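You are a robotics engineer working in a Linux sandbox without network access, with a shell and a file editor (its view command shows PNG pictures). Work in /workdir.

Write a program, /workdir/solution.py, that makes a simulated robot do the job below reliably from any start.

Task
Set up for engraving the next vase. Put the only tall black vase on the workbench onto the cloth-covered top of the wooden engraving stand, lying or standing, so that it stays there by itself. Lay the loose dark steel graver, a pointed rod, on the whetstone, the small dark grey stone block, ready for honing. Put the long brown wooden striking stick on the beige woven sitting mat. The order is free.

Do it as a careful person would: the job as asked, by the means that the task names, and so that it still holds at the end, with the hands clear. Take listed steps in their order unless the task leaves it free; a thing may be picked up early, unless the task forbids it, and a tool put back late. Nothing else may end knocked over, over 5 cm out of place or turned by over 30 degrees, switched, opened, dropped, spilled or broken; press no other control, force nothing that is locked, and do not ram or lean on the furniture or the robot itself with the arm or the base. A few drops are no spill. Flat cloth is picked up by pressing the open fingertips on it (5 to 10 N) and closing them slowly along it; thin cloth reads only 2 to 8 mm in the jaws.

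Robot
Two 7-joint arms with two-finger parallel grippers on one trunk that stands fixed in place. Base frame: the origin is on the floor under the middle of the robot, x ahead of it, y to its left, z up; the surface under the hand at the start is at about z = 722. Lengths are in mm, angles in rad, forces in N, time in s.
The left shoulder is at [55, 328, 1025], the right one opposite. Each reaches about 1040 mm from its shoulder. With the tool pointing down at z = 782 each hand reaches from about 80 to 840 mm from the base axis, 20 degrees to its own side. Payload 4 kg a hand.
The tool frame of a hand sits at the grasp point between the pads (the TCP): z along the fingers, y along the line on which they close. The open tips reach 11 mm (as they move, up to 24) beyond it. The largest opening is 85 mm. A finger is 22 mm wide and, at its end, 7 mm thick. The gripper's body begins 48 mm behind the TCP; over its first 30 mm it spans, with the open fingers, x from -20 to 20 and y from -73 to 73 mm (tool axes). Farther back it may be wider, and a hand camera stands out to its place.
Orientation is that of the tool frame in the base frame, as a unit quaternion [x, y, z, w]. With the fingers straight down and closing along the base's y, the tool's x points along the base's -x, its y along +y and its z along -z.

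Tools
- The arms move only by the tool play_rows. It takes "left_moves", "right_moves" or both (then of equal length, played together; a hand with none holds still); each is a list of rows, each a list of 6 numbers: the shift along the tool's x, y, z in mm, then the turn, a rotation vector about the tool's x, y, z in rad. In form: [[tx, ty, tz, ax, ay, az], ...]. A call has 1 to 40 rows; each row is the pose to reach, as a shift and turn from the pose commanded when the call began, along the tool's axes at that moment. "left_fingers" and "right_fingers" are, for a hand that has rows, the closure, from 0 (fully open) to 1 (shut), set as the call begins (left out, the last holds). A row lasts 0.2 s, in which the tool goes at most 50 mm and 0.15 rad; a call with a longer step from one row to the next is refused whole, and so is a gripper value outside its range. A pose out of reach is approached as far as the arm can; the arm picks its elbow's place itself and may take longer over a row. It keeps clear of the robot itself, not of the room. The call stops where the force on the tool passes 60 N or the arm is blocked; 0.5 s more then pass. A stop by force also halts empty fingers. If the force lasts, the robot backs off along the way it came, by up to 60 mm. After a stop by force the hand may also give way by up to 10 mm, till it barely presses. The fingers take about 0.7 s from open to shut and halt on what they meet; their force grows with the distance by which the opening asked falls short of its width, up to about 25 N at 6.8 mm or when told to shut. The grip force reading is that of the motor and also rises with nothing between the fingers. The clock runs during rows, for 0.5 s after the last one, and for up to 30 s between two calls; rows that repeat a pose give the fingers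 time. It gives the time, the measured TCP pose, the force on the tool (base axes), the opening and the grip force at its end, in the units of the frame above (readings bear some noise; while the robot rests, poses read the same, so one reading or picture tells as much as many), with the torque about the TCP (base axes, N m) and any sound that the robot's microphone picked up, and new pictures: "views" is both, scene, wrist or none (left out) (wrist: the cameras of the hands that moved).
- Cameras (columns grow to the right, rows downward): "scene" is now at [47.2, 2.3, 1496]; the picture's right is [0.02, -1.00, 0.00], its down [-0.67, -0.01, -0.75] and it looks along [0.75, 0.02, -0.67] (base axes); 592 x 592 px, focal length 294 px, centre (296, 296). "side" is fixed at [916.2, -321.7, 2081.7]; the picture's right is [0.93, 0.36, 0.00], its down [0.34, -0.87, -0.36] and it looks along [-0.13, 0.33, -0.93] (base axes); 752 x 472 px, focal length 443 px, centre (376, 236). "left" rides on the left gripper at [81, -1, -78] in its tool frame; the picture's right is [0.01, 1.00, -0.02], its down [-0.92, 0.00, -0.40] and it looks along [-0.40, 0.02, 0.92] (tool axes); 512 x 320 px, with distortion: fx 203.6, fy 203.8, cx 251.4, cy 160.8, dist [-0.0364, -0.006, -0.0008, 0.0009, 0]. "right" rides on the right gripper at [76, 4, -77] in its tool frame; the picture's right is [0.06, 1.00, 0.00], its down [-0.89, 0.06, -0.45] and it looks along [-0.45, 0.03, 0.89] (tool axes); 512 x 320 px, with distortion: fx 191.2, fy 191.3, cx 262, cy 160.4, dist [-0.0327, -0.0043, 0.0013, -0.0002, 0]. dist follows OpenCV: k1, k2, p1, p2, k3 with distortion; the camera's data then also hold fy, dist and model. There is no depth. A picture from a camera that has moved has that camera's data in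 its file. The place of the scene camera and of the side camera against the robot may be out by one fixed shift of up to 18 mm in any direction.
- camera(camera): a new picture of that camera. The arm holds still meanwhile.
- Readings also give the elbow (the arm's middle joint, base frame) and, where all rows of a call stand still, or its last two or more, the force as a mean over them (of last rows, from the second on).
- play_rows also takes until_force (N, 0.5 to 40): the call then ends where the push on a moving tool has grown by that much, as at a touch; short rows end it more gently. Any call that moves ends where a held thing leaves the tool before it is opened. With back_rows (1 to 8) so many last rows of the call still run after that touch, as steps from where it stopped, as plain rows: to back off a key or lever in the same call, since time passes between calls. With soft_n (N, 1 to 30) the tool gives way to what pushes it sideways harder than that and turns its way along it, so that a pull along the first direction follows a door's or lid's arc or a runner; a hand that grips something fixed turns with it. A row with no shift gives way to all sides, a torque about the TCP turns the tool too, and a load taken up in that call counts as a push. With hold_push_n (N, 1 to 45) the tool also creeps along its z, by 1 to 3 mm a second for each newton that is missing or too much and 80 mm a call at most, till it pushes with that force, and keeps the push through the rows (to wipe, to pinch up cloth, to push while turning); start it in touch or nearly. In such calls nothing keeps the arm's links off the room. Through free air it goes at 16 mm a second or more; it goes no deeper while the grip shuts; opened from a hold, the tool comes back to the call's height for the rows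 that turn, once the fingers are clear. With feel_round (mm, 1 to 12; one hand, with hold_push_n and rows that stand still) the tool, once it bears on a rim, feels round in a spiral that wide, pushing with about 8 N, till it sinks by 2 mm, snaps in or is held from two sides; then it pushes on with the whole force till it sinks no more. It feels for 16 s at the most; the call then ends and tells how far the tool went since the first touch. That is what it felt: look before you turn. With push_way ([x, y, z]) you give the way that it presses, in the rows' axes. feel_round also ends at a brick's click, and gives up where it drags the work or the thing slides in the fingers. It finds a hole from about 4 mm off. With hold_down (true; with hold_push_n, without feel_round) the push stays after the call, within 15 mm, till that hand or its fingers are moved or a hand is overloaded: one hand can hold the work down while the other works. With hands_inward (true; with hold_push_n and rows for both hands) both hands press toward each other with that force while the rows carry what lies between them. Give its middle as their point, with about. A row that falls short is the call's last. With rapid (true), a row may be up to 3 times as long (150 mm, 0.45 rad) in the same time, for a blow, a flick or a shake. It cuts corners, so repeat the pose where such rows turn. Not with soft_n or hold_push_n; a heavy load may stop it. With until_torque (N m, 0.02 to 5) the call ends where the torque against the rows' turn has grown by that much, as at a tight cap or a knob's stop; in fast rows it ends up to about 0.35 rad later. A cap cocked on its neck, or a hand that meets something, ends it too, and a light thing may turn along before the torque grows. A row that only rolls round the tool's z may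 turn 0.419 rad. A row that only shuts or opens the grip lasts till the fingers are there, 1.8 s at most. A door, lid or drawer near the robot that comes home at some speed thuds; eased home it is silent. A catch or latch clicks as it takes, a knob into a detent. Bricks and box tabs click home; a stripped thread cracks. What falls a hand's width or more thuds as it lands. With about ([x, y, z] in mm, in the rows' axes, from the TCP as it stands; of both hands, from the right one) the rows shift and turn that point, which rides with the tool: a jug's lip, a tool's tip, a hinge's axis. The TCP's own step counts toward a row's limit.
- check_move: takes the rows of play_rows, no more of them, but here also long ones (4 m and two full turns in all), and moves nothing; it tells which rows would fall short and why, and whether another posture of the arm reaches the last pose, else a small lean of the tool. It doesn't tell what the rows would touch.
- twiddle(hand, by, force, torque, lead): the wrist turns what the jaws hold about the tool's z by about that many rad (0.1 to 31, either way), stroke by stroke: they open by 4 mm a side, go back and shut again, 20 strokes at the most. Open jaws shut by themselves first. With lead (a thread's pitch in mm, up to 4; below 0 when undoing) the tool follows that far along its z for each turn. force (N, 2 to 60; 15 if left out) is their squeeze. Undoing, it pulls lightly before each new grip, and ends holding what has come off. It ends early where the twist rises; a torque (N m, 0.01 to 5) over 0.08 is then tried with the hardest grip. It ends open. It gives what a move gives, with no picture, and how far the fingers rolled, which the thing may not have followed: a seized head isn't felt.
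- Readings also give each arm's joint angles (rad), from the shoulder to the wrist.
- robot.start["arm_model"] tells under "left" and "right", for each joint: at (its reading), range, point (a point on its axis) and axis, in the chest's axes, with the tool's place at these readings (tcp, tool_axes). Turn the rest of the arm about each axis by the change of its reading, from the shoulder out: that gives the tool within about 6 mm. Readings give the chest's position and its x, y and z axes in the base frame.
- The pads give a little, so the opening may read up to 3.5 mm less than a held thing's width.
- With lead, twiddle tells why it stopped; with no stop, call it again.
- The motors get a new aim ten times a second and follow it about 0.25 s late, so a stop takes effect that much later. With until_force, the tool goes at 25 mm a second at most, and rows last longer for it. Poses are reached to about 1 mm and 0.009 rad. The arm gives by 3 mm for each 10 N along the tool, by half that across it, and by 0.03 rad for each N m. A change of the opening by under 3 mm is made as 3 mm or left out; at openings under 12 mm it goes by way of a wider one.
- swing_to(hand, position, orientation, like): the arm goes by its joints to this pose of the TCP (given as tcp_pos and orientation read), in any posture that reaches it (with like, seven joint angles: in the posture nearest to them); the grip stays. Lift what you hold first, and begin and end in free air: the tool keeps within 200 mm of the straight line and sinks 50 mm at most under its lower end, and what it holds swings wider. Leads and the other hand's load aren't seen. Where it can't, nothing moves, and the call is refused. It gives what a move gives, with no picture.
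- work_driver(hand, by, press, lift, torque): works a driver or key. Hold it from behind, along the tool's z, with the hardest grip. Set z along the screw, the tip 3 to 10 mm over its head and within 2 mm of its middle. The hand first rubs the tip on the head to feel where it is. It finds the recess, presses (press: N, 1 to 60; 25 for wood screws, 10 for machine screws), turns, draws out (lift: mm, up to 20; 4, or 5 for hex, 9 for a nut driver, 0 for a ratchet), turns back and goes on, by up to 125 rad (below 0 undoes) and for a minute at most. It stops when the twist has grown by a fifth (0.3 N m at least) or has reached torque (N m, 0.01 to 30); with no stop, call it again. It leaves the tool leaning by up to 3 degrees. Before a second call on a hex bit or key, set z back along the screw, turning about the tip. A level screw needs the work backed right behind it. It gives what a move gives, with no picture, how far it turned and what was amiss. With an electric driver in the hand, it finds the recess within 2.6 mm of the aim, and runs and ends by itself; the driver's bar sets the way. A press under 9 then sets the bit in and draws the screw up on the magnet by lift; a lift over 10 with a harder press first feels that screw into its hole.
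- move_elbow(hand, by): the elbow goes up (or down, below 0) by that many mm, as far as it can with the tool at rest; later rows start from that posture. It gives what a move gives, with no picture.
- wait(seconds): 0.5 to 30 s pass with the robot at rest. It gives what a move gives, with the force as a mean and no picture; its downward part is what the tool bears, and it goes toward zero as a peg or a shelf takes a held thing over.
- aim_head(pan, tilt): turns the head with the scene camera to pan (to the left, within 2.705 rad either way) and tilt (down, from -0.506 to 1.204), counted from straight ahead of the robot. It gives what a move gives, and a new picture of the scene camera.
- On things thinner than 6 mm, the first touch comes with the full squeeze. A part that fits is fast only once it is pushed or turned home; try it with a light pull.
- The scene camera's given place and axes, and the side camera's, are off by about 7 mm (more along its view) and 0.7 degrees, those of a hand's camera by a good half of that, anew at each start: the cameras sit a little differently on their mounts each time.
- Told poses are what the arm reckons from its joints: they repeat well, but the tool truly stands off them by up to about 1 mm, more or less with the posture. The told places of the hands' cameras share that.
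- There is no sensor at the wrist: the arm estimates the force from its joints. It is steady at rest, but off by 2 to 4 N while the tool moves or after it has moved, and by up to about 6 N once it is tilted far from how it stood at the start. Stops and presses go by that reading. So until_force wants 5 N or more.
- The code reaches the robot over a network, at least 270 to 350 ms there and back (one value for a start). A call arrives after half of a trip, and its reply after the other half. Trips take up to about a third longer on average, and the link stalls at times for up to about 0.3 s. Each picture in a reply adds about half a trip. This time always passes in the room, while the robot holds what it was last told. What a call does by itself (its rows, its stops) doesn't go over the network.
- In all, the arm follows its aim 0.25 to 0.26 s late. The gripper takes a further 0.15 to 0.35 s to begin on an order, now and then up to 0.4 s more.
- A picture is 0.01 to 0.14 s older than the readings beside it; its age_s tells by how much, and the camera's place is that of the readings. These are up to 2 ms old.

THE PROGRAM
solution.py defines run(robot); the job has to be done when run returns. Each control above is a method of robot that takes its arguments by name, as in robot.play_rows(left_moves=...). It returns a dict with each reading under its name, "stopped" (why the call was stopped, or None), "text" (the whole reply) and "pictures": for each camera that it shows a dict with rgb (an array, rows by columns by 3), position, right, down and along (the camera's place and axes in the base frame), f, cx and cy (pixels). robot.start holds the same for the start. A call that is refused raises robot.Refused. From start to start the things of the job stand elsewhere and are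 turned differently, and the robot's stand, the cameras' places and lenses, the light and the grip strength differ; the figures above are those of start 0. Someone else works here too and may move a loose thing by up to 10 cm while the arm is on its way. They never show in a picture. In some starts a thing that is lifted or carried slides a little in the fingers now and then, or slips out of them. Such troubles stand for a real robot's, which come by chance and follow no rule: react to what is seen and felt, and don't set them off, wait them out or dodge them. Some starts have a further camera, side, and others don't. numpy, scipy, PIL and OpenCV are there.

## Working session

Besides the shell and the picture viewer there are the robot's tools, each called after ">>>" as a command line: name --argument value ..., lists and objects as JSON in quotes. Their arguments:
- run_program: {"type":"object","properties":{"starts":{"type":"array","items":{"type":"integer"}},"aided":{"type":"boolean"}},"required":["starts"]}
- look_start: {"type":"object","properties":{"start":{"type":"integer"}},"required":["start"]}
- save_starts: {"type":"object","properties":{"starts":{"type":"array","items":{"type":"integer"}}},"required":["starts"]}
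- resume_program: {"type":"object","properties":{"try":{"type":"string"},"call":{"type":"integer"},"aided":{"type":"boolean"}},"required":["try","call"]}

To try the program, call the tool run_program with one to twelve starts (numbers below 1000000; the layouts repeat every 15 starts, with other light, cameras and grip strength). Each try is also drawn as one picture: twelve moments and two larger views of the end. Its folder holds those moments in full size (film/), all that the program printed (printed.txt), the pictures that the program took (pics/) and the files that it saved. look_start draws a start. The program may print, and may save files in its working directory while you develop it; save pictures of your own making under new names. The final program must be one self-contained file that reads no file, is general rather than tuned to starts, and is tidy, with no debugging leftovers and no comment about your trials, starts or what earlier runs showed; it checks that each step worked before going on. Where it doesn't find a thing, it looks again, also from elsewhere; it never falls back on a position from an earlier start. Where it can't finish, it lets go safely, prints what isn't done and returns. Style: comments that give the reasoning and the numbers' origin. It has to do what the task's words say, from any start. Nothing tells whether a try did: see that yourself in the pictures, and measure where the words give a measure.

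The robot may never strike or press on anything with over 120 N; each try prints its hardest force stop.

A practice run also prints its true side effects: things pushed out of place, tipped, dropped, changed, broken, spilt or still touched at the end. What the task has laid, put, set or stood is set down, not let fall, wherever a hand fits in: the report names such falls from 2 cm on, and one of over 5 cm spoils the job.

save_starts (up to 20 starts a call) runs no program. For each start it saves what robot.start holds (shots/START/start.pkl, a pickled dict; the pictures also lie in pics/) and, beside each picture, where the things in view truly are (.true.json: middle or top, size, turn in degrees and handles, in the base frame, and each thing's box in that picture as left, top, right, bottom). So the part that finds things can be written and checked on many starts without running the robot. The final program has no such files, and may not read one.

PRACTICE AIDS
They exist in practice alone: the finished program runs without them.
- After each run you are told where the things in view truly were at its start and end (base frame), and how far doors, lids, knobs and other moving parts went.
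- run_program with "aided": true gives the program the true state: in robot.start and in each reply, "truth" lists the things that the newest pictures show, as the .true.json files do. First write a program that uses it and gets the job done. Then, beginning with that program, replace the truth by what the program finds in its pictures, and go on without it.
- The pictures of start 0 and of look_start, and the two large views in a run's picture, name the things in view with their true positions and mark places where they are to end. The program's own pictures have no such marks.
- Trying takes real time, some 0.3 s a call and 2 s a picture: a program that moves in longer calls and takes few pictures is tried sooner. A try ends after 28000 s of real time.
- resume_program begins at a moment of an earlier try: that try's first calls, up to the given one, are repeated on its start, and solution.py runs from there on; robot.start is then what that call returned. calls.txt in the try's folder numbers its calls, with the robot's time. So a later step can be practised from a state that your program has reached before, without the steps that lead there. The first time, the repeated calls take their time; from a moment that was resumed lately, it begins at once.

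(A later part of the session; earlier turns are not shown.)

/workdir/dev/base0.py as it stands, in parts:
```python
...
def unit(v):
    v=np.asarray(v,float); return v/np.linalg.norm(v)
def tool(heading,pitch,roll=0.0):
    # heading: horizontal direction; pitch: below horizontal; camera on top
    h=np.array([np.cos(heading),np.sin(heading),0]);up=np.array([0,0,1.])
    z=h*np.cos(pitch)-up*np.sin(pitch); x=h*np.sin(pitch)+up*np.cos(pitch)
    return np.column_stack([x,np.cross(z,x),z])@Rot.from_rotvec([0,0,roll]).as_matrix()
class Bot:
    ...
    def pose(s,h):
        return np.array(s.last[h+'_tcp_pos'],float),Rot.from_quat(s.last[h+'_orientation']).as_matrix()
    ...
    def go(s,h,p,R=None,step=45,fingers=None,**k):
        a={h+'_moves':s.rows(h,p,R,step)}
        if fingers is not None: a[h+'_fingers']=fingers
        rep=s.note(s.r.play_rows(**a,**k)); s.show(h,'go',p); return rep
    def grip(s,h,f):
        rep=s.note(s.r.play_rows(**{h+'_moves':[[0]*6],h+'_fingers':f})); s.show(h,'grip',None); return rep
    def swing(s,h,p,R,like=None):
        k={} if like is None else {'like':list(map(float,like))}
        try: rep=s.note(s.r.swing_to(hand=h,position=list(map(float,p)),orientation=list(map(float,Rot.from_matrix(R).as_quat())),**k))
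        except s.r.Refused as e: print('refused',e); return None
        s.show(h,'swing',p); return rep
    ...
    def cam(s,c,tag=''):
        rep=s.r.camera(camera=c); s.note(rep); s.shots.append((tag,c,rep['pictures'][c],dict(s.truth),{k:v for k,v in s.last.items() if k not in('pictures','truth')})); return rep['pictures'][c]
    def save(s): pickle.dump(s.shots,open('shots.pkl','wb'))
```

```bash
cd /workdir; cut -c1-900 runs/002_start2/printed.txt | sed -e 's/ el \[.*\]//' | cut -c1-700| grep -v "^right_\|^chest" | awk 'length<230 || /short|reach/ {print; next} {print substr($0,1,230)}'; ls runs/002_start2 runs/002_start2/pics | head -30; python3 -c "
import pickle,cv2,numpy as np
S=pickle.load(open('runs/002_start2/shots.pkl','rb'))
ims=[s[2]['rgb'][...,::-1] for s in S if s[1]!='scene']
print(len(ims))
cv2.imwrite('pics/z.png',np.vstack([np.hstack(ims[i:i+3]) for i in range(0,18,3)]))
"
```

```text
<class 'list'>
swing left 8.5 [ 450  335 1200] [450.1, 334.6, 1199.8] F [0.2, -0.8, -2.6] T [0.11, -0.14, 0.1] w 85.1 q [-0.14, -0.213, -0.077, 1.705, -0.059, 1.084, 0.072] None
t: 8.5
left_tcp_pos: [450.1, 334.6, 1199.8]
left_orientation: [0.96, 0.001, 0.281, 0.002]
left_ft_force: [0.2, -0.8, -2.6]
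left_torque: [0.11, -0.14, 0.1]
left_gripper_width: 85.1
left_gripper_force: 0.0
left_joint angles: [-0.14, -0.213, -0.077, 1.705, -0.059, 1.084, 0.072]
left_elbow: [-30.0, 323.0, 1435.9]
head pan, tilt: [0.038, 0.78]
swing right 15.9 [ 450 -335 1200] [450.0, -335.2, 1199.7] F [-0.7, 0.5, 0.8] T [-0.2, -0.11, -0.32] w 85.1 q [-0.115, -0.216, -0.061, 1.709, -0.047, 1.079, 0.063] None
taken dict_keys(['stopped', 'text', 'taken', 'truth', 'pictures'])
go left 20.0 [ 644.  403. 1251.] [644.0, 402.5, 1251.5] F [1.8, 0.0, -3.8] T [-0.11, -0.39, -0.16] w 85.1 q [-0.283, 0.19, 0.298, 1.513, -1.126, 1.052, 1.429] None
go left 23.9 [ 694.  253. 1271.] [694.8, 254.3, 1269.9] F [1.4, -2.2, -4.7] T [0.31, -0.47, 0.25] w 85.1 q [1.0, 0.18, 0.977, 1.524, -0.096, 0.452, -0.061] None
go left 26.4 [ 644.  103. 1251.] [643.8, 102.6, 1250.5] F [2.4, -0.6, -4.4] T [0.38, -0.19, 0.22] w 85.1 q [1.471, 0.723, 1.484, 1.211, -0.014, 0.958, -0.829] None
go left 29.1 [ 824.  253. 1271.] [823.4, 255.0, 1270.6] F [1.8, -0.4, -2.7] T [0.14, -0.13, 0.12] w 85.1 q [0.4, 0.627, 0.731, 0.684, -0.483, 1.066, 0.073] None
go left 33.9 [ 744.  503. 1051.] [745.0, 498.6, 1050.0] F [0.6, -1.1, -2.9] T [-0.08, -0.38, 0.0] w 85.1 q [-1.051, 1.314, -1.018, 1.018, -0.691, 1.11, 1.915] None
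go left 41.0 [ 594.   53. 1031.] [593.5, 55.1, 1033.2] F [2.5, -1.5, -3.4] T [0.33, -0.3, 0.46] w 85.1 q [0.653, 2.107, -2.443, 1.635, 1.22, -2.053, 2.457] None
go left 44.4 [ 694.  253. 1171.] [646.8, 157.9, 1104.9] F [3.1, -0.6, -4.5] T [0.34, -0.26, 0.31] w 0.0 q [0.588, 1.897, -2.93, 1.925, 0.869, -2.056, 3.065] None
go left 45.4 [ 774.  253. 1121.] [664.9, 167.5, 1106.2] F [1.8, -0.6, -5.2] T [0.44, -0.44, 0.27] w 0.0 q [0.545, 1.876, -2.96, 1.897, 0.785, -2.053, 3.063] None
go left 50.5 [ 774.  253. 1011.] [725.8, 216.1, 1054.0] F [2.1, -0.6, -3.2] T [0.22, -0.41, 0.24] w 0.0 q [0.286, 1.904, -2.979, 1.836, 0.344, -2.053, 2.974] stopped in row 21 (left hand): the force on the tool changed by as much 
go left 52.1 [ 774.  253. 1121.] [774.3, 253.2, 1118.6] F [1.3, -1.0, -2.1] T [0.24, -0.09, 0.04] w 0.0 q [0.141, 1.663, -3.026, 1.511, 0.066, -2.04, 2.988] None
go left 53.4 [ 814.  303. 1121.] [814.3, 302.5, 1121.7] F [1.4, -0.1, -2.7] T [0.16, -0.19, 0.07] w 0.0 q [-0.037, 1.637, -2.911, 1.388, -0.155, -1.899, 2.913] None
go left 57.2 [ 814.  303. 1011.] [813.8, 303.0, 1064.9] F [1.6, 0.5, -1.7] T [0.1, -0.08, -0.07] w 0.0 q [-0.271, 1.682, -2.524, 1.494, -0.475, -1.756, 2.594] stopped in row 15 (left hand): the force on the tool changed by as much
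go left 58.4 [ 814.  303. 1121.] [814.5, 303.1, 1120.0] F [3.0, -1.0, -2.6] T [0.17, -0.05, 0.28] w 0.0 q [-0.333, 1.494, -2.388, 1.374, -0.679, -1.695, 2.506] None
go left 59.8 [ 814.  203. 1121.] [814.3, 203.6, 1122.0] F [1.0, -0.3, -3.8] T [0.14, -0.22, 0.06] w 0.0 q [-0.154, 1.454, -2.318, 1.309, -0.613, -1.721, 2.393] None
go left 63.5 [ 814.  203. 1011.] [813.5, 203.0, 1065.3] F [0.6, -1.1, -1.3] T [0.31, -0.29, 0.26] w 0.0 q [-0.187, 1.562, -2.276, 1.421, -0.571, -1.702, 2.339] stopped in row 14 (left hand): the force on the tool changed by as muc
go left 64.8 [ 814.  203. 1121.] [814.7, 202.4, 1120.5] F [0.5, -0.9, -4.3] T [0.23, -0.4, 0.13] w 0.0 q [-0.159, 1.454, -2.311, 1.309, -0.623, -1.716, 2.389] None
go left 66.2 [ 924.  253. 1121.] [922.9, 252.0, 1123.2] F [1.2, -0.9, -3.7] T [0.29, -0.38, 0.2] w 0.0 q [-0.119, 1.403, -2.327, 0.838, -0.62, -1.393, 2.648] None
go left 69.8 [ 924.  253. 1011.] [924.8, 253.8, 1070.3] F [1.5, 1.0, -2.4] T [0.04, -0.27, 0.04] w 0.0 q [-0.164, 1.506, -2.286, 0.967, -0.592, -1.368, 2.574] stopped in row 14 (left hand): the force on the tool changed by as much
go left 71.0 [ 924.  253. 1121.] [924.1, 252.9, 1120.4] F [2.1, -1.3, -4.0] T [0.23, -0.36, 0.14] w 0.0 q [-0.117, 1.396, -2.314, 0.82, -0.634, -1.389, 2.648] None
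go left 72.4 [ 924.  313. 1121.] [924.4, 313.4, 1120.7] F [1.1, -1.3, -2.7] T [0.29, -0.3, 0.15] w 0.0 q [-0.222, 1.415, -2.347, 0.862, -0.677, -1.374, 2.714] None
go left 75.7 [ 924.  313. 1011.] [924.4, 313.5, 1075.7] F [0.2, -0.9, -1.6] T [0.39, -0.3, 0.17] w 0.0 q [-0.257, 1.506, -2.316, 0.976, -0.651, -1.356, 2.656] stopped in row 12 (left hand): the force on the tool changed by as much
go left 76.9 [ 924.  313. 1121.] [924.3, 312.6, 1120.5] F [1.4, 0.3, -4.9] T [0.19, -0.47, 0.04] w 0.0 q [-0.218, 1.408, -2.34, 0.85, -0.688, -1.375, 2.716] None
go left 78.3 [ 924.  193. 1121.] [923.8, 193.7, 1120.7] F [1.4, -0.7, -3.5] T [0.08, -0.35, 0.18] w 0.0 q [-0.019, 1.382, -2.262, 0.78, -0.593, -1.377, 2.569] None
go left 81.4 [ 924.  193. 1011.] [923.8, 192.3, 1075.6] F [1.6, -0.8, -2.8] T [0.15, -0.29, 0.22] w 0.0 q [-0.054, 1.464, -2.239, 0.883, -0.576, -1.374, 2.517] stopped in row 11 (left hand): the force on the tool changed by as muc
go left 82.7 [ 924.  193. 1121.] [924.2, 194.9, 1119.9] F [2.1, 0.3, -5.2] T [0.01, -0.38, 0.0] w 0.0 q [-0.031, 1.375, -2.244, 0.775, -0.635, -1.365, 2.573] None
go left 84.7 [1004.  253. 1121.] [994.3, 247.0, 1121.7] F [1.0, -0.9, -3.9] T [0.16, -0.26, 0.1] w 0.0 q [0.147, 1.211, -2.3, 0.019, -0.682, -0.981, 2.962] None
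go left 88.1 [1004.  253. 1011.] [998.6, 249.4, 1077.8] F [0.6, 0.3, -2.2] T [0.27, -0.34, 0.11] w 0.0 q [0.023, 1.361, -2.238, 0.358, -0.684, -1.058, 2.798] stopped in row 13 (left hand): the force on the tool changed by as much 
go left 90.2 [1004.  253. 1121.] [1001.6, 252.4, 1104.6] F [0.8, -0.9, -4.7] T [0.18, -0.42, 0.19] w 0.0 q [0.12, 1.25, -2.318, 0.063, -0.674, -0.974, 2.948] None
t: 88.1
left_tcp_pos: [998.6, 249.4, 1077.8]
left_orientation: [0.883, 0.0, 0.47, -0.003]
left_ft_force: [0.6, 0.3, -2.2]
left_torque: [0.27, -0.34, 0.11]
left_gripper_width: 0.0
left_gripper_force: 43.1
left_joint angles: [0.023, 1.361, -2.238, 0.358, -0.684, -1.058, 2.798]
left_elbow: [471.1, 337.1, 1117.2]
left joints allow a turn about the tool's z of: [0.175, -5.934]
head pan, tilt: [0.038, 0.78]
stopped in row 13 (left hand): the force on the tool changed by as much as was asked; the commanded pose now lies on the row's line, as far along as the tool got
go left 94.5 [ 450  335 1200] [449.9, 335.8, 1200.6] F [1.0, -0.5, -2.2] T [0.2, -0.06, -0.04] w 85.1 q [-1.11, 0.777, -2.368, 1.691, -2.046, -1.726, 2.133] None
go right 97.7 [ 540. -289. 1014.] [506.5, -306.2, 1084.7] F [0.1, -0.6, 2.1] T [-0.17, 0.17, -0.1] w 85.1 q [-0.677, -0.101, -0.728, 2.529, -0.042, -0.497, -0.042] None
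go right 101.6 [ 640. -289. 1044.] [529.8, -303.4, 1079.4] F [-0.2, 0.6, 1.8] T [-0.34, 0.39, -0.28] w 85.1 q [-1.744, -0.419, -1.442, 2.529, 0.585, -0.798, -0.757] None
go right 103.2 [ 640. -289.  914.] [533.7, -302.4, 1076.2] F [0.3, 1.1, 2.1] T [-0.24, 0.2, -0.31] w 85.1 q [-1.801, -0.475, -1.461, 2.532, 0.609, -0.859, -0.812] None
go right 104.7 [ 610. -289.  844.] [535.5, -302.7, 1073.1] F [-0.7, 0.1, 4.0] T [-0.23, 0.52, -0.32] w 85.1 q [-1.831, -0.515, -1.461, 2.532, 0.635, -0.895, -0.855] None
go right 107.7 [ 590. -169.  964.] [590.5, -168.1, 963.6] F [0.8, 0.6, 2.7] T [-0.08, 0.3, -0.37] w 85.1 q [-1.517, -1.684, -1.616, 1.925, -0.11, 0.239, -1.583] None
go right 111.0 [ 590. -409.  964.] [591.8, -286.4, 964.2] F [0.4, 1.5, 1.9] T [-0.27, 0.28, -0.46] w 85.1 q [-2.087, -1.967, -1.475, 2.529, -0.099, -1.422, -1.948] None
go right 112.6 [ 401. -316.  974.] [591.9, -286.1, 964.1] F [0.0, 1.0, 2.6] T [-0.15, 0.39, -0.18] w 85.1 q [-2.086, -1.957, -1.487, 2.529, -0.105, -1.424, -1.932] None
go right 113.6 [ 431. -316.  874.] [592.1, -285.8, 963.4] F [-0.1, 0.5, 2.3] T [-0.37, 0.22, -0.1] w 85.1 q [-2.089, -1.95, -1.482, 2.531, -0.089, -1.431, -1.93] None
go right 115.2 [ 431. -316.  764.] [592.0, -285.7, 962.2] F [-0.5, 0.8, 3.0] T [-0.3, 0.38, -0.15] w 85.1 q [-2.089, -1.943, -1.478, 2.531, -0.075, -1.436, -1.929] None
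go right 116.7 [ 401. -316.  974.] [592.3, -285.3, 961.4] F [0.1, 0.1, 3.2] T [-0.23, 0.42, -0.04] w 85.1 q [-2.093, -1.929, -1.482, 2.531, -0.065, -1.443, -1.913] None
go right 117.7 [254.  23. 969.] [592.5, -284.7, 961.5] F [-0.5, -0.9, 2.5] T [-0.32, 0.25, 0.05] w 85.1 q [-2.087, -1.927, -1.482, 2.531, -0.061, -1.44, -1.913] None
go right 118.8 [284.  23. 869.] [592.3, -283.6, 960.6] F [0.0, -0.1, 3.1] T [-0.06, 0.37, 0.09] w 85.1 q [-2.086, -1.92, -1.478, 2.531, -0.045, -1.442, -1.911] None
go right 120.3 [284.  23. 759.] [592.4, -281.3, 959.5] F [-1.0, 0.0, 2.5] T [-0.17, 0.2, -0.08] w 85.1 q [-2.075, -1.922, -1.482, 2.529, -0.047, -1.431, -1.911] None
go right 121.8 [254.  23. 969.] [592.3, -280.5, 959.9] F [-1.2, -1.1, 3.2] T [-0.09, 0.48, 0.04] w 85.1 q [-2.075, -1.911, -1.475, 2.531, -0.028, -1.435, -1.908] None
go right 123.9 [ 782. -143.  880.] [782.7, -144.1, 879.6] F [-1.6, 0.9, 1.7] T [-0.43, -0.14, -0.35] w 85.1 q [-2.246, -1.688, -1.374, 1.733, 0.529, -1.292, -1.991] None
go right 126.1 [ 902. -113.  810.] [901.0, -112.3, 810.6] F [-1.7, 0.3, 1.7] T [-0.19, -0.06, -0.32] w 85.1 q [-2.421, -1.752, -1.428, 1.216, 0.48, -0.937, -2.098] None
{'stopped': None, 'text': 'right hand would fall short: row 5, 6, 7 (row 5: joint 4 at its end (1 is at the shoulder); short by 8.0 mm and 0.0 rad; no clear posture reaches the last pose from here)', 'right hand would fall short': 'row 5, 6, 7 (row 5: joint 4 at its end (1 is at the shoulder); short by 8.0 mm and 0.0 rad; no clear posture reaches the last pose from here)', 'truth': [{'name': 'plain vase', 'centre': [790.0, -289.0, 916.0], 'size': [98.0, 96.0, 404.0], 'yaw': -57.0, 'tilt': 0, 'foot_top_z': [714.0, 1118.0]}, {'name': 'engraving stand', 'top': [944.0, 253.0, 1051.0], 'size': [150.0, 320.0], 'yaw': -91.0}, {'name':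 'graver', 'centre': [284.0, 23.0, 719.0], 'size': [125.0, 11.0, 
runs/002_start2:
calls.txt
film
film.png
pics
printed.txt
shots.pkl
solution.py

runs/002_start2/pics:
000_left.json
000_left.png
000_right.json
000_right.png
000_scene.json
000_scene.png
000_side.json
000_side.png
005_scene.json
005_scene.png
006_left.json
006_left.png
008_left.json
008_left.png
011_left.json
011_left.png
013_left.json
013_left.png
016_left.json
016_left.png
18
```

View /workdir/pics/z.png

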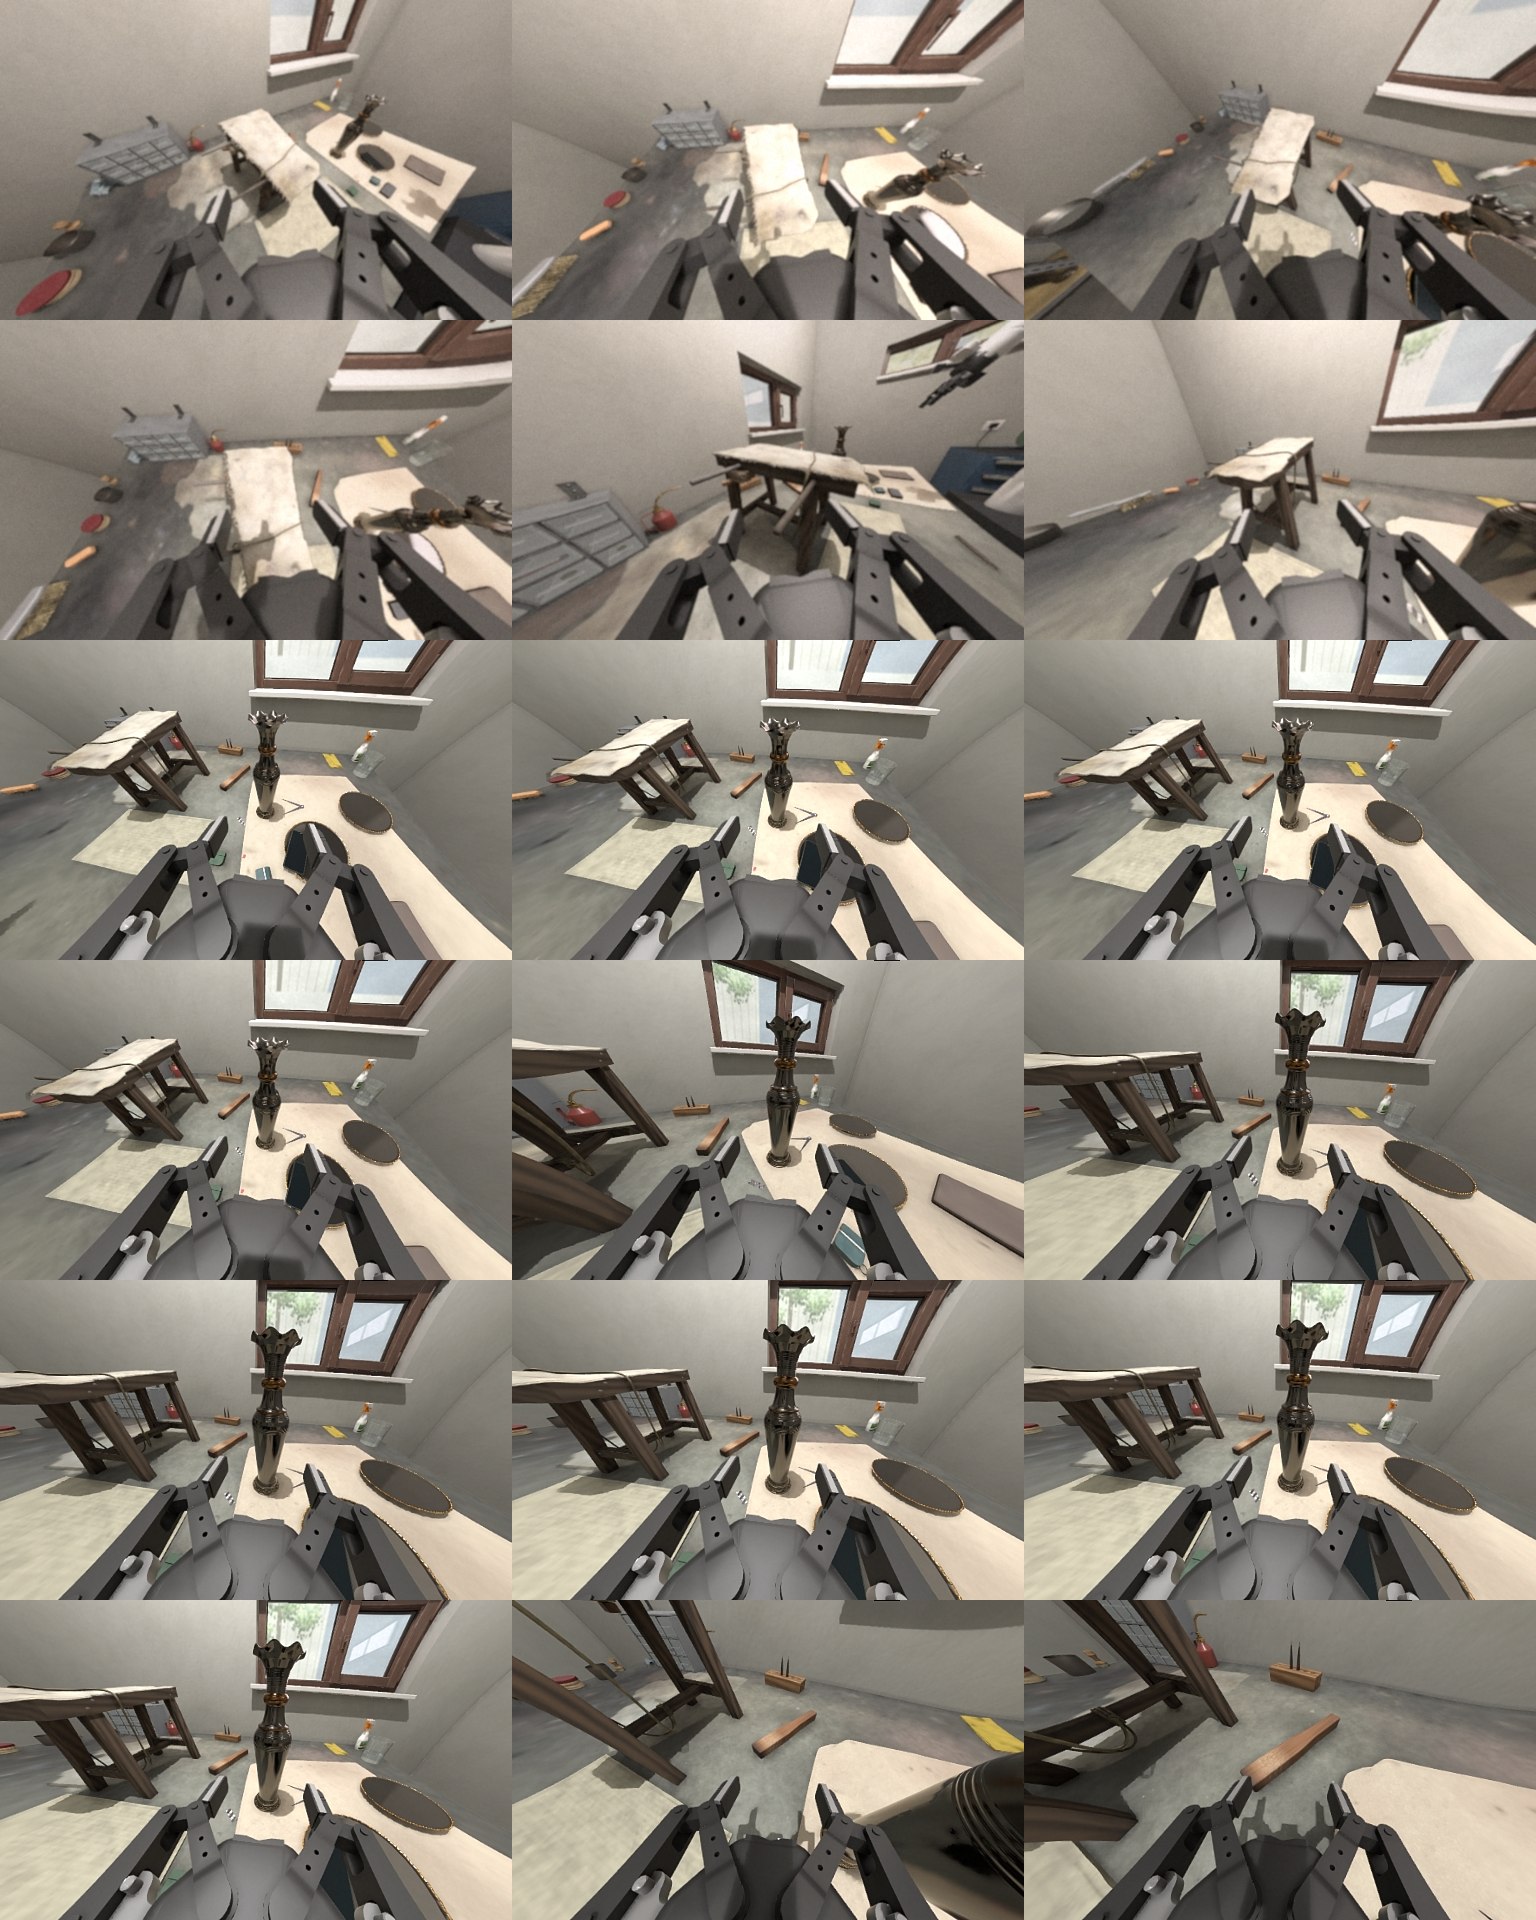

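```bash
cd /workdir; cat > dev/cam.py <<'E'
import numpy as np,cv2
def project(p,X):
    D=np.asarray(X,float)-p['position']; z=D@p['along']; z=np.where(z>1,z,np.nan); x=D@p['right']/z; y=D@p['down']/z
    if 'dist' in p:
        k1,k2,p1,p2,k3=p['dist']; r=x*x+y*y; g=1+k1*r+k2*r*r+k3*r**3
        x,y=x*g+2*p1*x*y+p2*(r+2*x*x),y*g+p1*(r+2*y*y)+2*p2*x*y
    return np.nan_to_num(np.stack([p['f']*x+p['cx'],p.get('fy',p['f'])*y+p['cy']],-1),nan=-1)
def warp(p,O,A,B,na,nb):
    a,b=np.meshgrid(np.arange(na),np.arange(nb))
    uv=project(p,O+a[...,None]*np.array(A)+b[...,None]*np.array(B)).astype(np.float32)
    return cv2.remap(np.ascontiguousarray(p['rgb'][...,::-1]),uv[...,0],uv[...,1],cv2.INTER_CUBIC)
E
python3 -c "
import sys;sys.path.insert(0,'dev')
from cam import *
import pickle
S=pickle.load(open('runs/002_start2/shots.pkl','rb'))
V=np.array([790,-289,714.])
ims=[]
for i in (11,12):
    p=S[i][2];d=V-p['position'];d[2]=0;d/=np.linalg.norm(d);r=np.array([d[1],-d[0],0])
    im=warp(p,V-r*80+[0,0,440],r/2,[0,0,-.5],320,960)
    for h in range(0,441,20):
        cv2.line(im,(0,880-2*h),(320,880-2*h),(0,255,0) if h%100==0 else (0,120,0),1) if h%100==0 else cv2.line(im,(0,880-2*h),(50,880-2*h),(0,120,0),1)
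    for x in range(0,320,40): cv2.line(im,(x,0),(x,960),(255,100,0),1)
    ims.append(im)
print({k:v for k,v in S[11][2].items() if k!='rgb'},{k:v for k,v in S[2][2].items() if k!='rgb'})
d=pickle.load(open('shots/1/start.pkl','rb'))
for c in ('scene','side'):
    p=d['pictures'][c];b=np.radians(-3);u=np.array([np.cos(b),np.sin(b),0.096]);v=np.array([-np.sin(b),np.cos(b),0]);C=np.array([996,149,1066.])
    im=warp(p,C+u*240+v*200,-v*2/3,-u*2/3,540,960)
    for k in range(-400,241,40): cv2.line(im,(0,int((240-k)*1.5)),(540 if k%200==0 else 30,int((240-k)*1.5)),(0,255,0),1)
    for k in (-100,0,100): cv2.line(im,(int((200-k)*1.5),0),(int((200-k)*1.5),960),(255,100,0),1)
    ims.append(im)
cv2.imwrite('pics/z.png',np.hstack(ims))
"; grep -o "^[a-z]* [a-z]* [0-9.]* \|el \[[^]]*\]" runs/002_start2/printed.txt | paste - - | head -12
```

```text
{'position': array([ 520.1, -130.1, 1041.8]), 'right': array([-0.4377, -0.8985,  0.0337]), 'down': array([-0.4459,  0.1843, -0.8759]), 'along': array([ 0.7807, -0.3985, -0.4814]), 'f': 114.9, 'cx': 263.9, 'cy': 161.6, 'fy': 115.0, 'dist': array([-0.0476,  0.0069, -0.0006, -0.0002,  0.    ]), 'model': 'radial', 'age_s': 0.038} {'position': array([ 666. ,  258.9, 1380.7]), 'right': array([-0.1033, -0.9947, -0.0021]), 'down': array([-0.8137,  0.0858, -0.575 ]), 'along': array([ 0.5721, -0.0578, -0.8182]), 'f': 111.2, 'cx': 266.7, 'cy': 162.0, 'fy': 111.4, 'dist': array([-0.0342,  0.0058,  0.001 , -0.0014,  0.    ]), 'model': 'radial', 'age_s': 0.029}
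swing left 8.5 	el [-30.0, 323.0, 1435.9]
swing right 15.9 	el [-30.1, -324.9, 1436.0]
go left 20.0 	el [137.0, 357.9, 1438.2]
go left 23.9 	el [110.1, 265.8, 1438.1]
go left 26.4 	el [98.8, 50.1, 1336.0]
go left 29.1 	el [293.1, 239.1, 1363.1]
go left 33.9 	el [253.9, 686.0, 1136.8]
go left 41.0 	el [359.0, 121.9, 813.0]
go left 44.4 	el [402.2, 123.0, 891.0]
go left 45.4 	el [413.0, 136.9, 900.0]
go left 50.5 	el [446.9, 234.9, 887.9]
go left 52.1 	el [476.9, 289.0, 986.0]
```

View /workdir/pics/z.png

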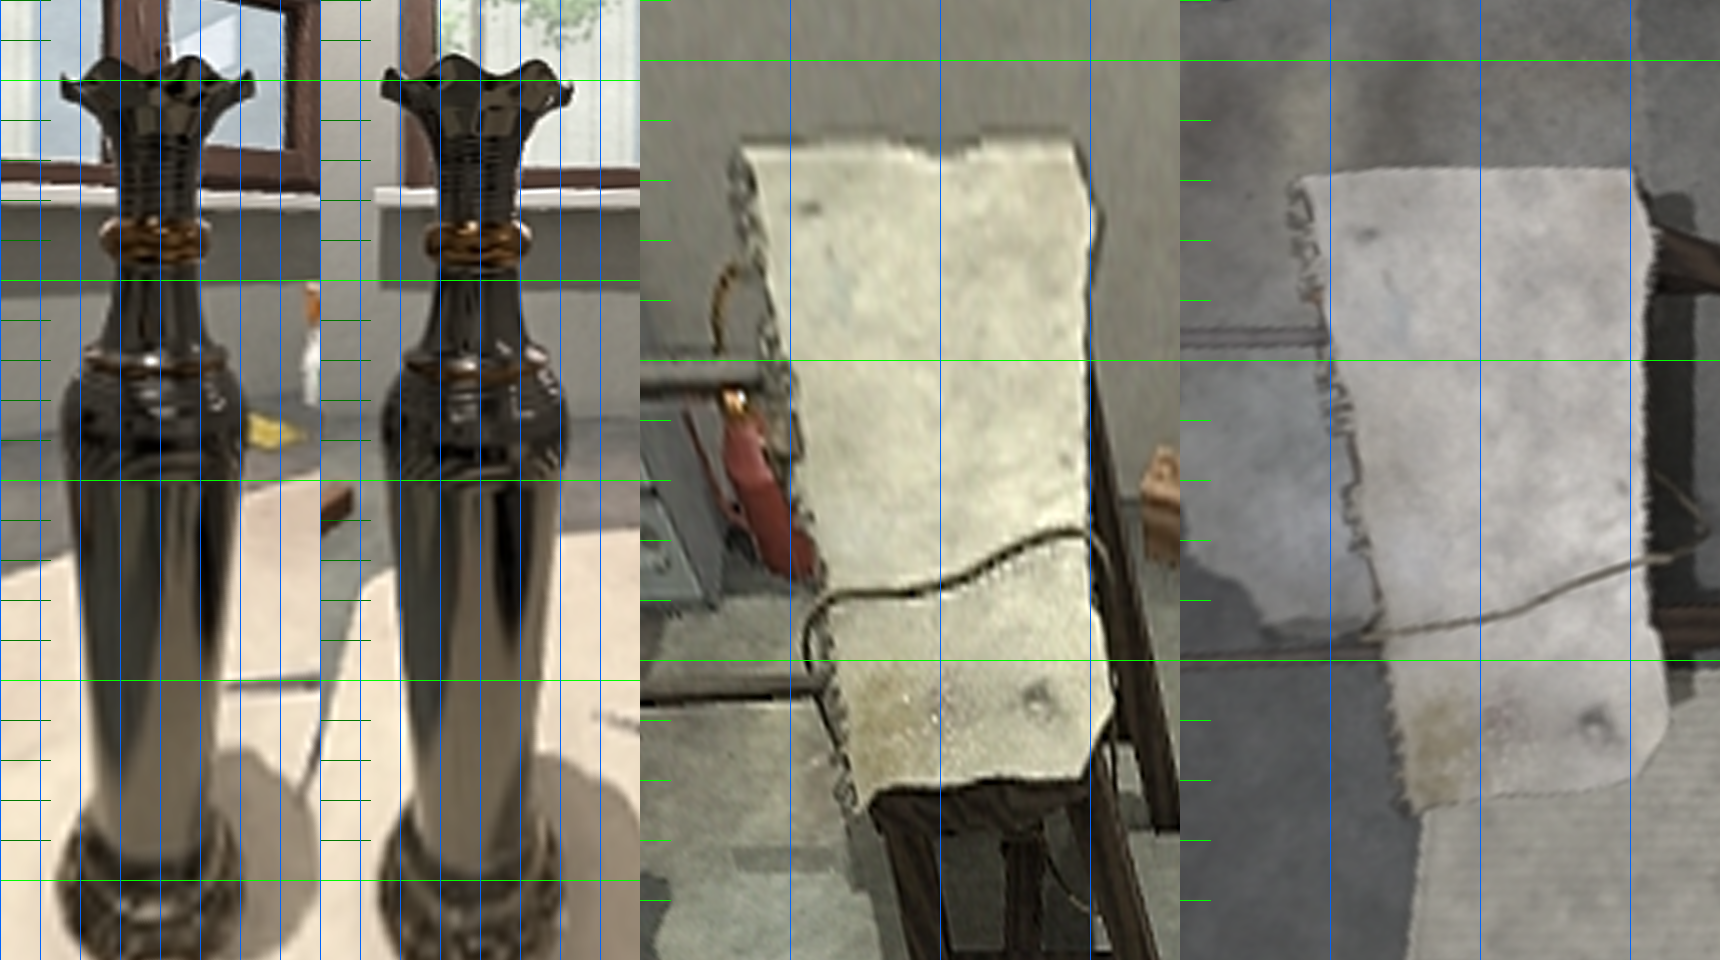

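```bash
cd /workdir; cat > dev/kin0.py <<'E'
class Kin:
    def __init__(s,m,chest):
        s.at=np.array(m['at']);s.lim=np.array(m['range']);s.pts=np.array(m['point'])+chest;s.ax=np.array([unit(a) for a in m['axis']]);s.tcp=np.array(m['tcp'])+chest;s.R=np.array(m['tool_axes']).T
    def fk(s,q):
        Rs=Rot.from_rotvec(s.ax*(q-s.at)[:,None]).as_matrix()
        R=np.eye(3);t=np.zeros(3);P=np.empty((7,3));A=np.empty((7,3))
        for i in range(7):
            P[i]=R@s.pts[i]+t;A[i]=R@s.ax[i];R=R@Rs[i];t=P[i]-R@s.pts[i]
        return R@s.tcp+t,R@s.R,P,A
    def track(s,q,p,R,n=3,k=0.0,th=0.75):
        for _ in range(n):
            p0,R0,P,A=s.fk(q)
            e=np.r_[(p-p0)/1000,0.3*Rot.from_matrix(R@R0.T).as_rotvec()]
            J=np.vstack([np.cross(A,p0-P).T/1000,0.3*A.T])
            Ji=J.T@np.linalg.inv(J@J.T+1e-5*np.eye(6))
            u=(q-s.lim.mean(1))/(np.diff(s.lim)[:,0]/2)
            g=-k*np.sign(u)*np.maximum(abs(u)-th,0)
            q=np.clip(q+Ji@e+g-Ji@(J@g),*s.lim.T)
        return q
E
cat > dev/t1.py <<'E'
exec(open('dev/base0.py').read());exec(open('dev/kin0.py').read())
import re
d=pickle.load(open('shots/2/start.pkl','rb'))
K={h:Kin(d['arm_model'][h],d['chest position']) for h in('left','right')}
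np.set_printoptions(precision=2,suppress=True,linewidth=200)
for h in K: print(h,*K[h].fk(np.zeros(7)),sep='\n')
prev={}
for l in open('runs/002_start2/printed.txt'):
    if not l.startswith(('go','swing')): continue
    h=l.split()[1];q=np.array(eval(re.search(r' q (\[.*?\])',l).group(1)));tcp=np.array(eval(re.search(r'\] (\[.*?\]) F',l).group(1)))
    k=K[h];p1,R1,P1,_=k.fk(q)
    if h in prev:
        p0,R0,P0,_=k.fk(prev[h]);w=Rot.from_matrix(R0.T@R1).as_rotvec();o=[]
        n=2*int(max(2,np.linalg.norm(p1-p0)/45,np.linalg.norm(w)/.13))
        for kk,th in((0,0),(0.1,.75),(0.01,0)):
            x=prev[h]
            for i in range(1,n+1): x=k.track(x,p0+(p1-p0)*i/n,R0@Rot.from_rotvec(w*i/n).as_matrix(),k=kk,th=th)
            o.append(np.linalg.norm(k.fk(x)[2][3]-P1[3]))
        if np.linalg.norm(P1[3]-P0[3])>60: print(h,'fkerr %.1f'%np.linalg.norm(p1-tcp),'elbow moved %.0f'%np.linalg.norm(P1[3]-P0[3]),np.array(o))
    prev[h]=q
E
python3 dev/t1.py
```

```text
left
[  60.1   328.71 2069.52]
[[-1. -0.  0.]
 [ 0. -1.  0.]
 [ 0.  0.  1.]]
[[  60.    330.1   896.4 ]
 [  60.02  335.51 1024.8 ]
 [  60.04  341.87 1235.13]
 [  60.01  335.47 1445.6 ]
 [  60.    329.08 1654.03]
 [  60.06  328.89 1760.02]
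 [  60.1   328.73 1927.42]]
[[ 0.  0. -1.]
 [ 0.  1.  0.]
 [ 0.  0.  1.]
 [ 0.  1. -0.]
 [-0.  0.  1.]
 [ 0.  1. -0.]
 [ 0.  0.  1.]]
right
[  59.86 -328.53 2069.41]
[[-1.  0.  0.]
 [-0. -1. -0.]
 [ 0. -0.  1.]]
[[  60.   -329.9   896.4 ]
 [  60.   -335.31 1024.8 ]
 [  59.95 -341.67 1235.18]
 [  59.96 -335.22 1445.55]
 [  59.98 -328.87 1654.01]
 [  59.93 -328.72 1759.91]
 [  59.91 -328.56 1927.41]]
[[ 0.  0.  1.]
 [-0.  1.  0.]
 [-0.  0. -1.]
 [-0.  1. -0.]
 [-0. -0. -1.]
 [-0.  1. -0.]
 [-0.  0. -1.]]
left fkerr 0.4 elbow moved 170 [5.18 5.18 4.79]
left fkerr 0.3 elbow moved 95 [39.6  39.6  40.51]
left fkerr 0.5 elbow moved 240 [21.71 21.71 25.66]
left fkerr 0.7 elbow moved 273 [2.12 2.12 3.24]
left fkerr 0.5 elbow moved 503 [147.73 147.72 130.83]
left fkerr 0.5 elbow moved 659 [20.83 20.13 33.71]
left fkerr 0.6 elbow moved 89 [15.19 23.45 23.73]
left fkerr 0.8 elbow moved 104 [24.69 15.55 21.61]
left fkerr 0.8 elbow moved 117 [14.39 10.84  7.78]
left fkerr 0.5 elbow moved 75 [39.05  1.96 24.12]
left fkerr 0.5 elbow moved 98 [99.45 61.29 79.52]
left fkerr 0.8 elbow moved 84 [46.39 25.95 26.27]
left fkerr 0.9 elbow moved 77 [ 0.    9.45 18.82]
left fkerr 0.3 elbow moved 83 [ 0.16  3.6  10.08]
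left fkerr 1.0 elbow moved 98 [4.58 4.78 4.52]
left fkerr 1.0 elbow moved 79 [1.79 0.96 1.21]
left fkerr 0.8 elbow moved 60 [0.52 0.74 0.99]
left fkerr 0.4 elbow moved 444 [112.96  97.97 110.23]
right fkerr 0.5 elbow moved 168 [203.02 203.14 201.78]
right fkerr 0.3 elbow moved 472 [24.62 24.51 28.06]
right fkerr 1.2 elbow moved 255 [73.42 78.04 88.79]
right fkerr 0.8 elbow moved 117 [ 2.33 13.7  38.71]
right fkerr 1.0 elbow moved 77 [ 2.63  1.4  12.17]
```

```bash
cd /workdir; cat > dev/ex2.py <<'E'
def run(robot):
    b=Bot(robot); T=b.truth
    S=np.array(T['engraving stand']['top']); V=np.array(T['plain vase']['centre']); z0=V[2]-202
    ya=np.radians(T['engraving stand']['yaw']+90);U=np.array([np.cos(ya),np.sin(ya),0.096]);W=np.array([-np.sin(ya),np.cos(ya),0])
    show=b.show; b.show=lambda *a:None
    b.swing('left',[500,335,1200],tool(0,0.6),like=[0,0.2,0,1.5,0,1.0,0])
    b.swing('right',[200,-700,1150],tool(-1.2,1.57),like=[-1.2,0.2,0,1.5,0,1.0,0])
    b.grip('left',1)
    for u in (-220,-100,-60,-20,30):
        o=[]
        for v in (-75,-55,-40,-25,-10,5,20,35,55):
            p=S+U*u+W*v+[-13,0,35]; b.go('left',p,tool(0,0.6))
            b.go('left',p-[0,0,40],tool(0,0.6),step=2.5,until_force=5)
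            o.append(round(b.pose('left')[0][2]-22.6-(S+U*u)[2],1))
            b.go('left',p+[0,0,10],tool(0,0.6))
        print(u,list(map(float,o)))
    b.show=show
    sh=np.array([60,330.]);hd=lambda p:np.arctan2(*(p[:2]-sh)[::-1]);e=lambda a:np.array([np.cos(a),np.sin(a),0])
    b.go('left',[700,250,1250],tool(-0.1,0.3),fingers=0)
    G=np.r_[V[:2],z0+295];a=hd(G)
    b.go('left',G-e(a)*150+[0,0,200],tool(a,0.1));b.go('left',G-e(a)*110,tool(a,0));b.cam('left')
    b.go('left',G,tool(a,0),step=25);b.grip('left',1);b.cam('left')
    print(robot.wait(seconds=1)['left_ft_force'])
    b.go('left',G+[0,0,30],tool(a,0),step=15);print(robot.wait(seconds=1)['left_ft_force'])
    b.go('left',G+[0,0,380]-e(a)*120,tool(a,0),step=30);b.cam('scene');print(T['plain vase'])
    for u,v,sl in ((-50,0,0.096),(-50,-25,0.096),(-50,-50,0.096),(-50,25,0.096),(0,0,0.096),(-50,0,0.0)):
        F=S+U*u+W*v;Rs=Rot.from_rotvec(-W*sl).as_matrix();P=F+Rs@[0,0,295];R=Rs@tool(hd(P),0)
        b.go('left',P+[0,0,30],R,step=30)
        b.go('left',P-[0,0,15],R,step=3,until_force=6)
        b.grip('left',0.45);b.grip('left',0)
        robot.wait(seconds=4);b.cam('scene');t=T['plain vase'];print('##',u,v,sl,t,np.array(t['centre'])-F)
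        if t['tilt']>15: break
        b.grip('left',1);b.go('left',b.pose('left')[0]+[0,0,30],None,step=15)
    b.save()
E
cat dev/base0.py dev/ex2.py > solution.py
```

```text
(no output)
```

>>> run_program --starts '[2]' --aided true

```text
start 2: the program ran to its end; ended at 378 s after 198 calls; force stops 0; side effects: stand was pushed out of place; stand cloth was pushed out of place; cord was pushed out of place; vase is still touched; picture: runs/003_start2/film.png
truly, at the start (base frame, mm): plain vase middle [790.0, -289.0, 916.0], turned -57.0 degrees; engraving stand top [944.0, 253.0, 1051.0], turned -91.0 degrees; graver middle [284.0, 23.0, 719.0], turned 100.0 degrees; whetstone middle [431.0, -316.0, 724.0], turned -87.0 degrees; striking stick middle [1032.0, -83.0, 730.0], turned 154.0 degrees; sitting mat middle [590.0, 185.0, 715.0], its own corners [[474.0, 465.0, 715.0], [452.0, -90.0, 715.0], [714.0, -72.0, 715.0], [727.0, 440.0, 715.0]], 100% lying open; earphone case lid middle [513.0, -323.0, 730.0], turned to 28.0 degrees (shut 0.0, open 100.0); earphone case middle [505.0, -298.0, 725.0], turned -163.0 degrees
truly, at the end (base frame, mm): plain vase middle [887.0, 210.0, 1176.0], turned -31.0 degrees; engraving stand top [955.0, 341.0, 1051.0], turned -88.0 degrees; graver middle [284.0, 23.0, 719.0], turned 100.0 degrees; whetstone middle [431.0, -316.0, 724.0], turned -87.0 degrees; striking stick middle [1032.0, -83.0, 730.0], turned 154.0 degrees; sitting mat middle [590.0, 185.0, 715.0], its own corners [[474.0, 465.0, 715.0], [452.0, -90.0, 715.0], [714.0, -72.0, 715.0], [727.0, 440.0, 715.0]], 100% lying open; fringed cloth middle [888.0, 345.0, 1044.0], its own corners [[661.0, 410.0, 1002.0],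 [694.0, 247.0, 1017.0], [1100.0, 251.0, 1066.0], [1090.0, 494.0, 1063.0]], 100% lying open; engraving stand middle [891.0, 396.0, 889.0], turned -88.0 degrees
truly, parts that move: earphone case lid turns from 0 (shut) to 100 (open) degrees: 28 at the start, 28 to 28 on the way, 28 at the end; earphone case lid turns from 0 (shut) to 100 (open) degrees: -0 at the start, -0 to -0 on the way, -0 at the end; earphone case lid turns from 0 (shut) to 100 (open) degrees: 28 at the start, 28 to 28 on the way, 28 at the end; dividers leg turns from 2 (shut) to 80 (open) degrees: 52 at the start, 52 to 52 on the way, 52 at the end
 -0.86, 0.08] w 80.5 q [0.319, 0.616, 0.469, 1.063, 0.623, -0.229, -0.895] el [294.8, 259.0, 1366.0] None
go left 350.2 [ 916.  253. 1330.] [915.4, 253.7, 1329.6] F [1.7, -2.0, -13.8] T [0.63, -0.97, 0.32] w 80.5 q [0.424, 0.667, 0.667, 1.187, 0.464, -0.38, -0.848] el [302.9, 228.0, 1353.2] None
grip left 351.2 None [915.3, 253.7, 1329.9] F [1.7, -2.1, -13.8] T [0.64, -0.96, 0.34] w 80.5 q [0.424, 0.667, 0.667, 1.187, 0.464, -0.38, -0.848] el [302.9, 228.0, 1353.2] None
grip left 352.6 None [915.1, 253.8, 1328.1] F [1.9, -0.1, -13.9] T [0.49, -0.84, 0.14] w 85.5 q [0.429, 0.672, 0.679, 1.196, 0.449, -0.396, -0.836] el [303.9, 226.0, 1351.9] None
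## 0 0 0.096 {'name': 'plain vase', 'centre': [902.0, 225.0, 1146.0], 'size': [98.0, 96.0, 404.0], 'yaw': -32.0, 'tilt': 7, 'foot_top_z': [937.0, 1354.0]} [-42. -28.  95.]
grip left 359.6 None [915.5, 253.8, 1327.4] F [1.8, -2.1, -8.4] T [0.55, -0.6, 0.36] w 80.9 q [0.424, 0.668, 0.668, 1.192, 0.466, -0.391, -0.838] el [302.9, 228.2, 1351.9] None
go left 361.1 [ 916.  254. 1357.] [915.5, 254.4, 1359.8] F [0.5, -1.0, -14.6] T [0.49, -1.05, 0.14] w 80.9 q [0.374, 0.639, 0.583, 1.115, 0.559, -0.307, -0.892] el [298.0, 243.0, 1361.1] None
go left 363.1 [ 894.  254. 1371.] [894.4, 251.7, 1370.4] F [1.4, -2.0, -11.9] T [0.52, -0.79, 0.45] w 80.9 q [0.185, 0.532, 0.173, 1.087, 0.939, -0.07, -1.026] el [272.0, 295.9, 1387.0] None
go left 367.6 [ 894.  254. 1326.] [893.6, 254.9, 1325.9] F [2.0, -1.5, -11.8] T [0.56, -0.72, 0.27] w 80.9 q [0.363, 0.567, 0.501, 1.222, 0.674, -0.251, -0.922] el [276.0, 255.0, 1377.9] None
grip left 368.7 None [893.5, 255.4, 1326.9] F [1.0, -1.6, -13.3] T [0.58, -0.94, 0.17] w 80.9 q [0.361, 0.567, 0.499, 1.22, 0.675, -0.251, -0.923] el [276.0, 255.0, 1377.9] None
grip left 370.1 None [893.6, 255.7, 1324.0] F [1.4, -1.1, -13.8] T [0.55, -0.72, 0.17] w 85.5 q [0.382, 0.574, 0.538, 1.234, 0.642, -0.274, -0.901] el [277.2, 249.9, 1376.0] None
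## -50 0 0.0 {'name': 'plain vase', 'centre': [876.0, 226.0, 1143.0], 'size': [98.0, 96.0, 404.0], 'yaw': -30.0, 'tilt': 8, 'foot_top_z': [935.0, 1350.0]} [-18.00761524 -27.87262032  96.8       ]
grip left 376.9 None [893.4, 255.5, 1324.5] F [1.8, -0.7, -6.3] T [0.59, -0.78, 0.15] w 80.9 q [0.386, 0.574, 0.543, 1.234, 0.637, -0.274, -0.895] el [276.8, 248.9, 1376.2] None
go left 378.2 [ 893.  256. 1354.] [893.7, 256.1, 1355.9] F [1.4, -0.6, -12.9] T [0.74, -0.7, 0.16] w 80.9 q [0.284, 0.543, 0.367, 1.147, 0.798, -0.166, -0.965] el [271.9, 274.2, 1383.8] None
```

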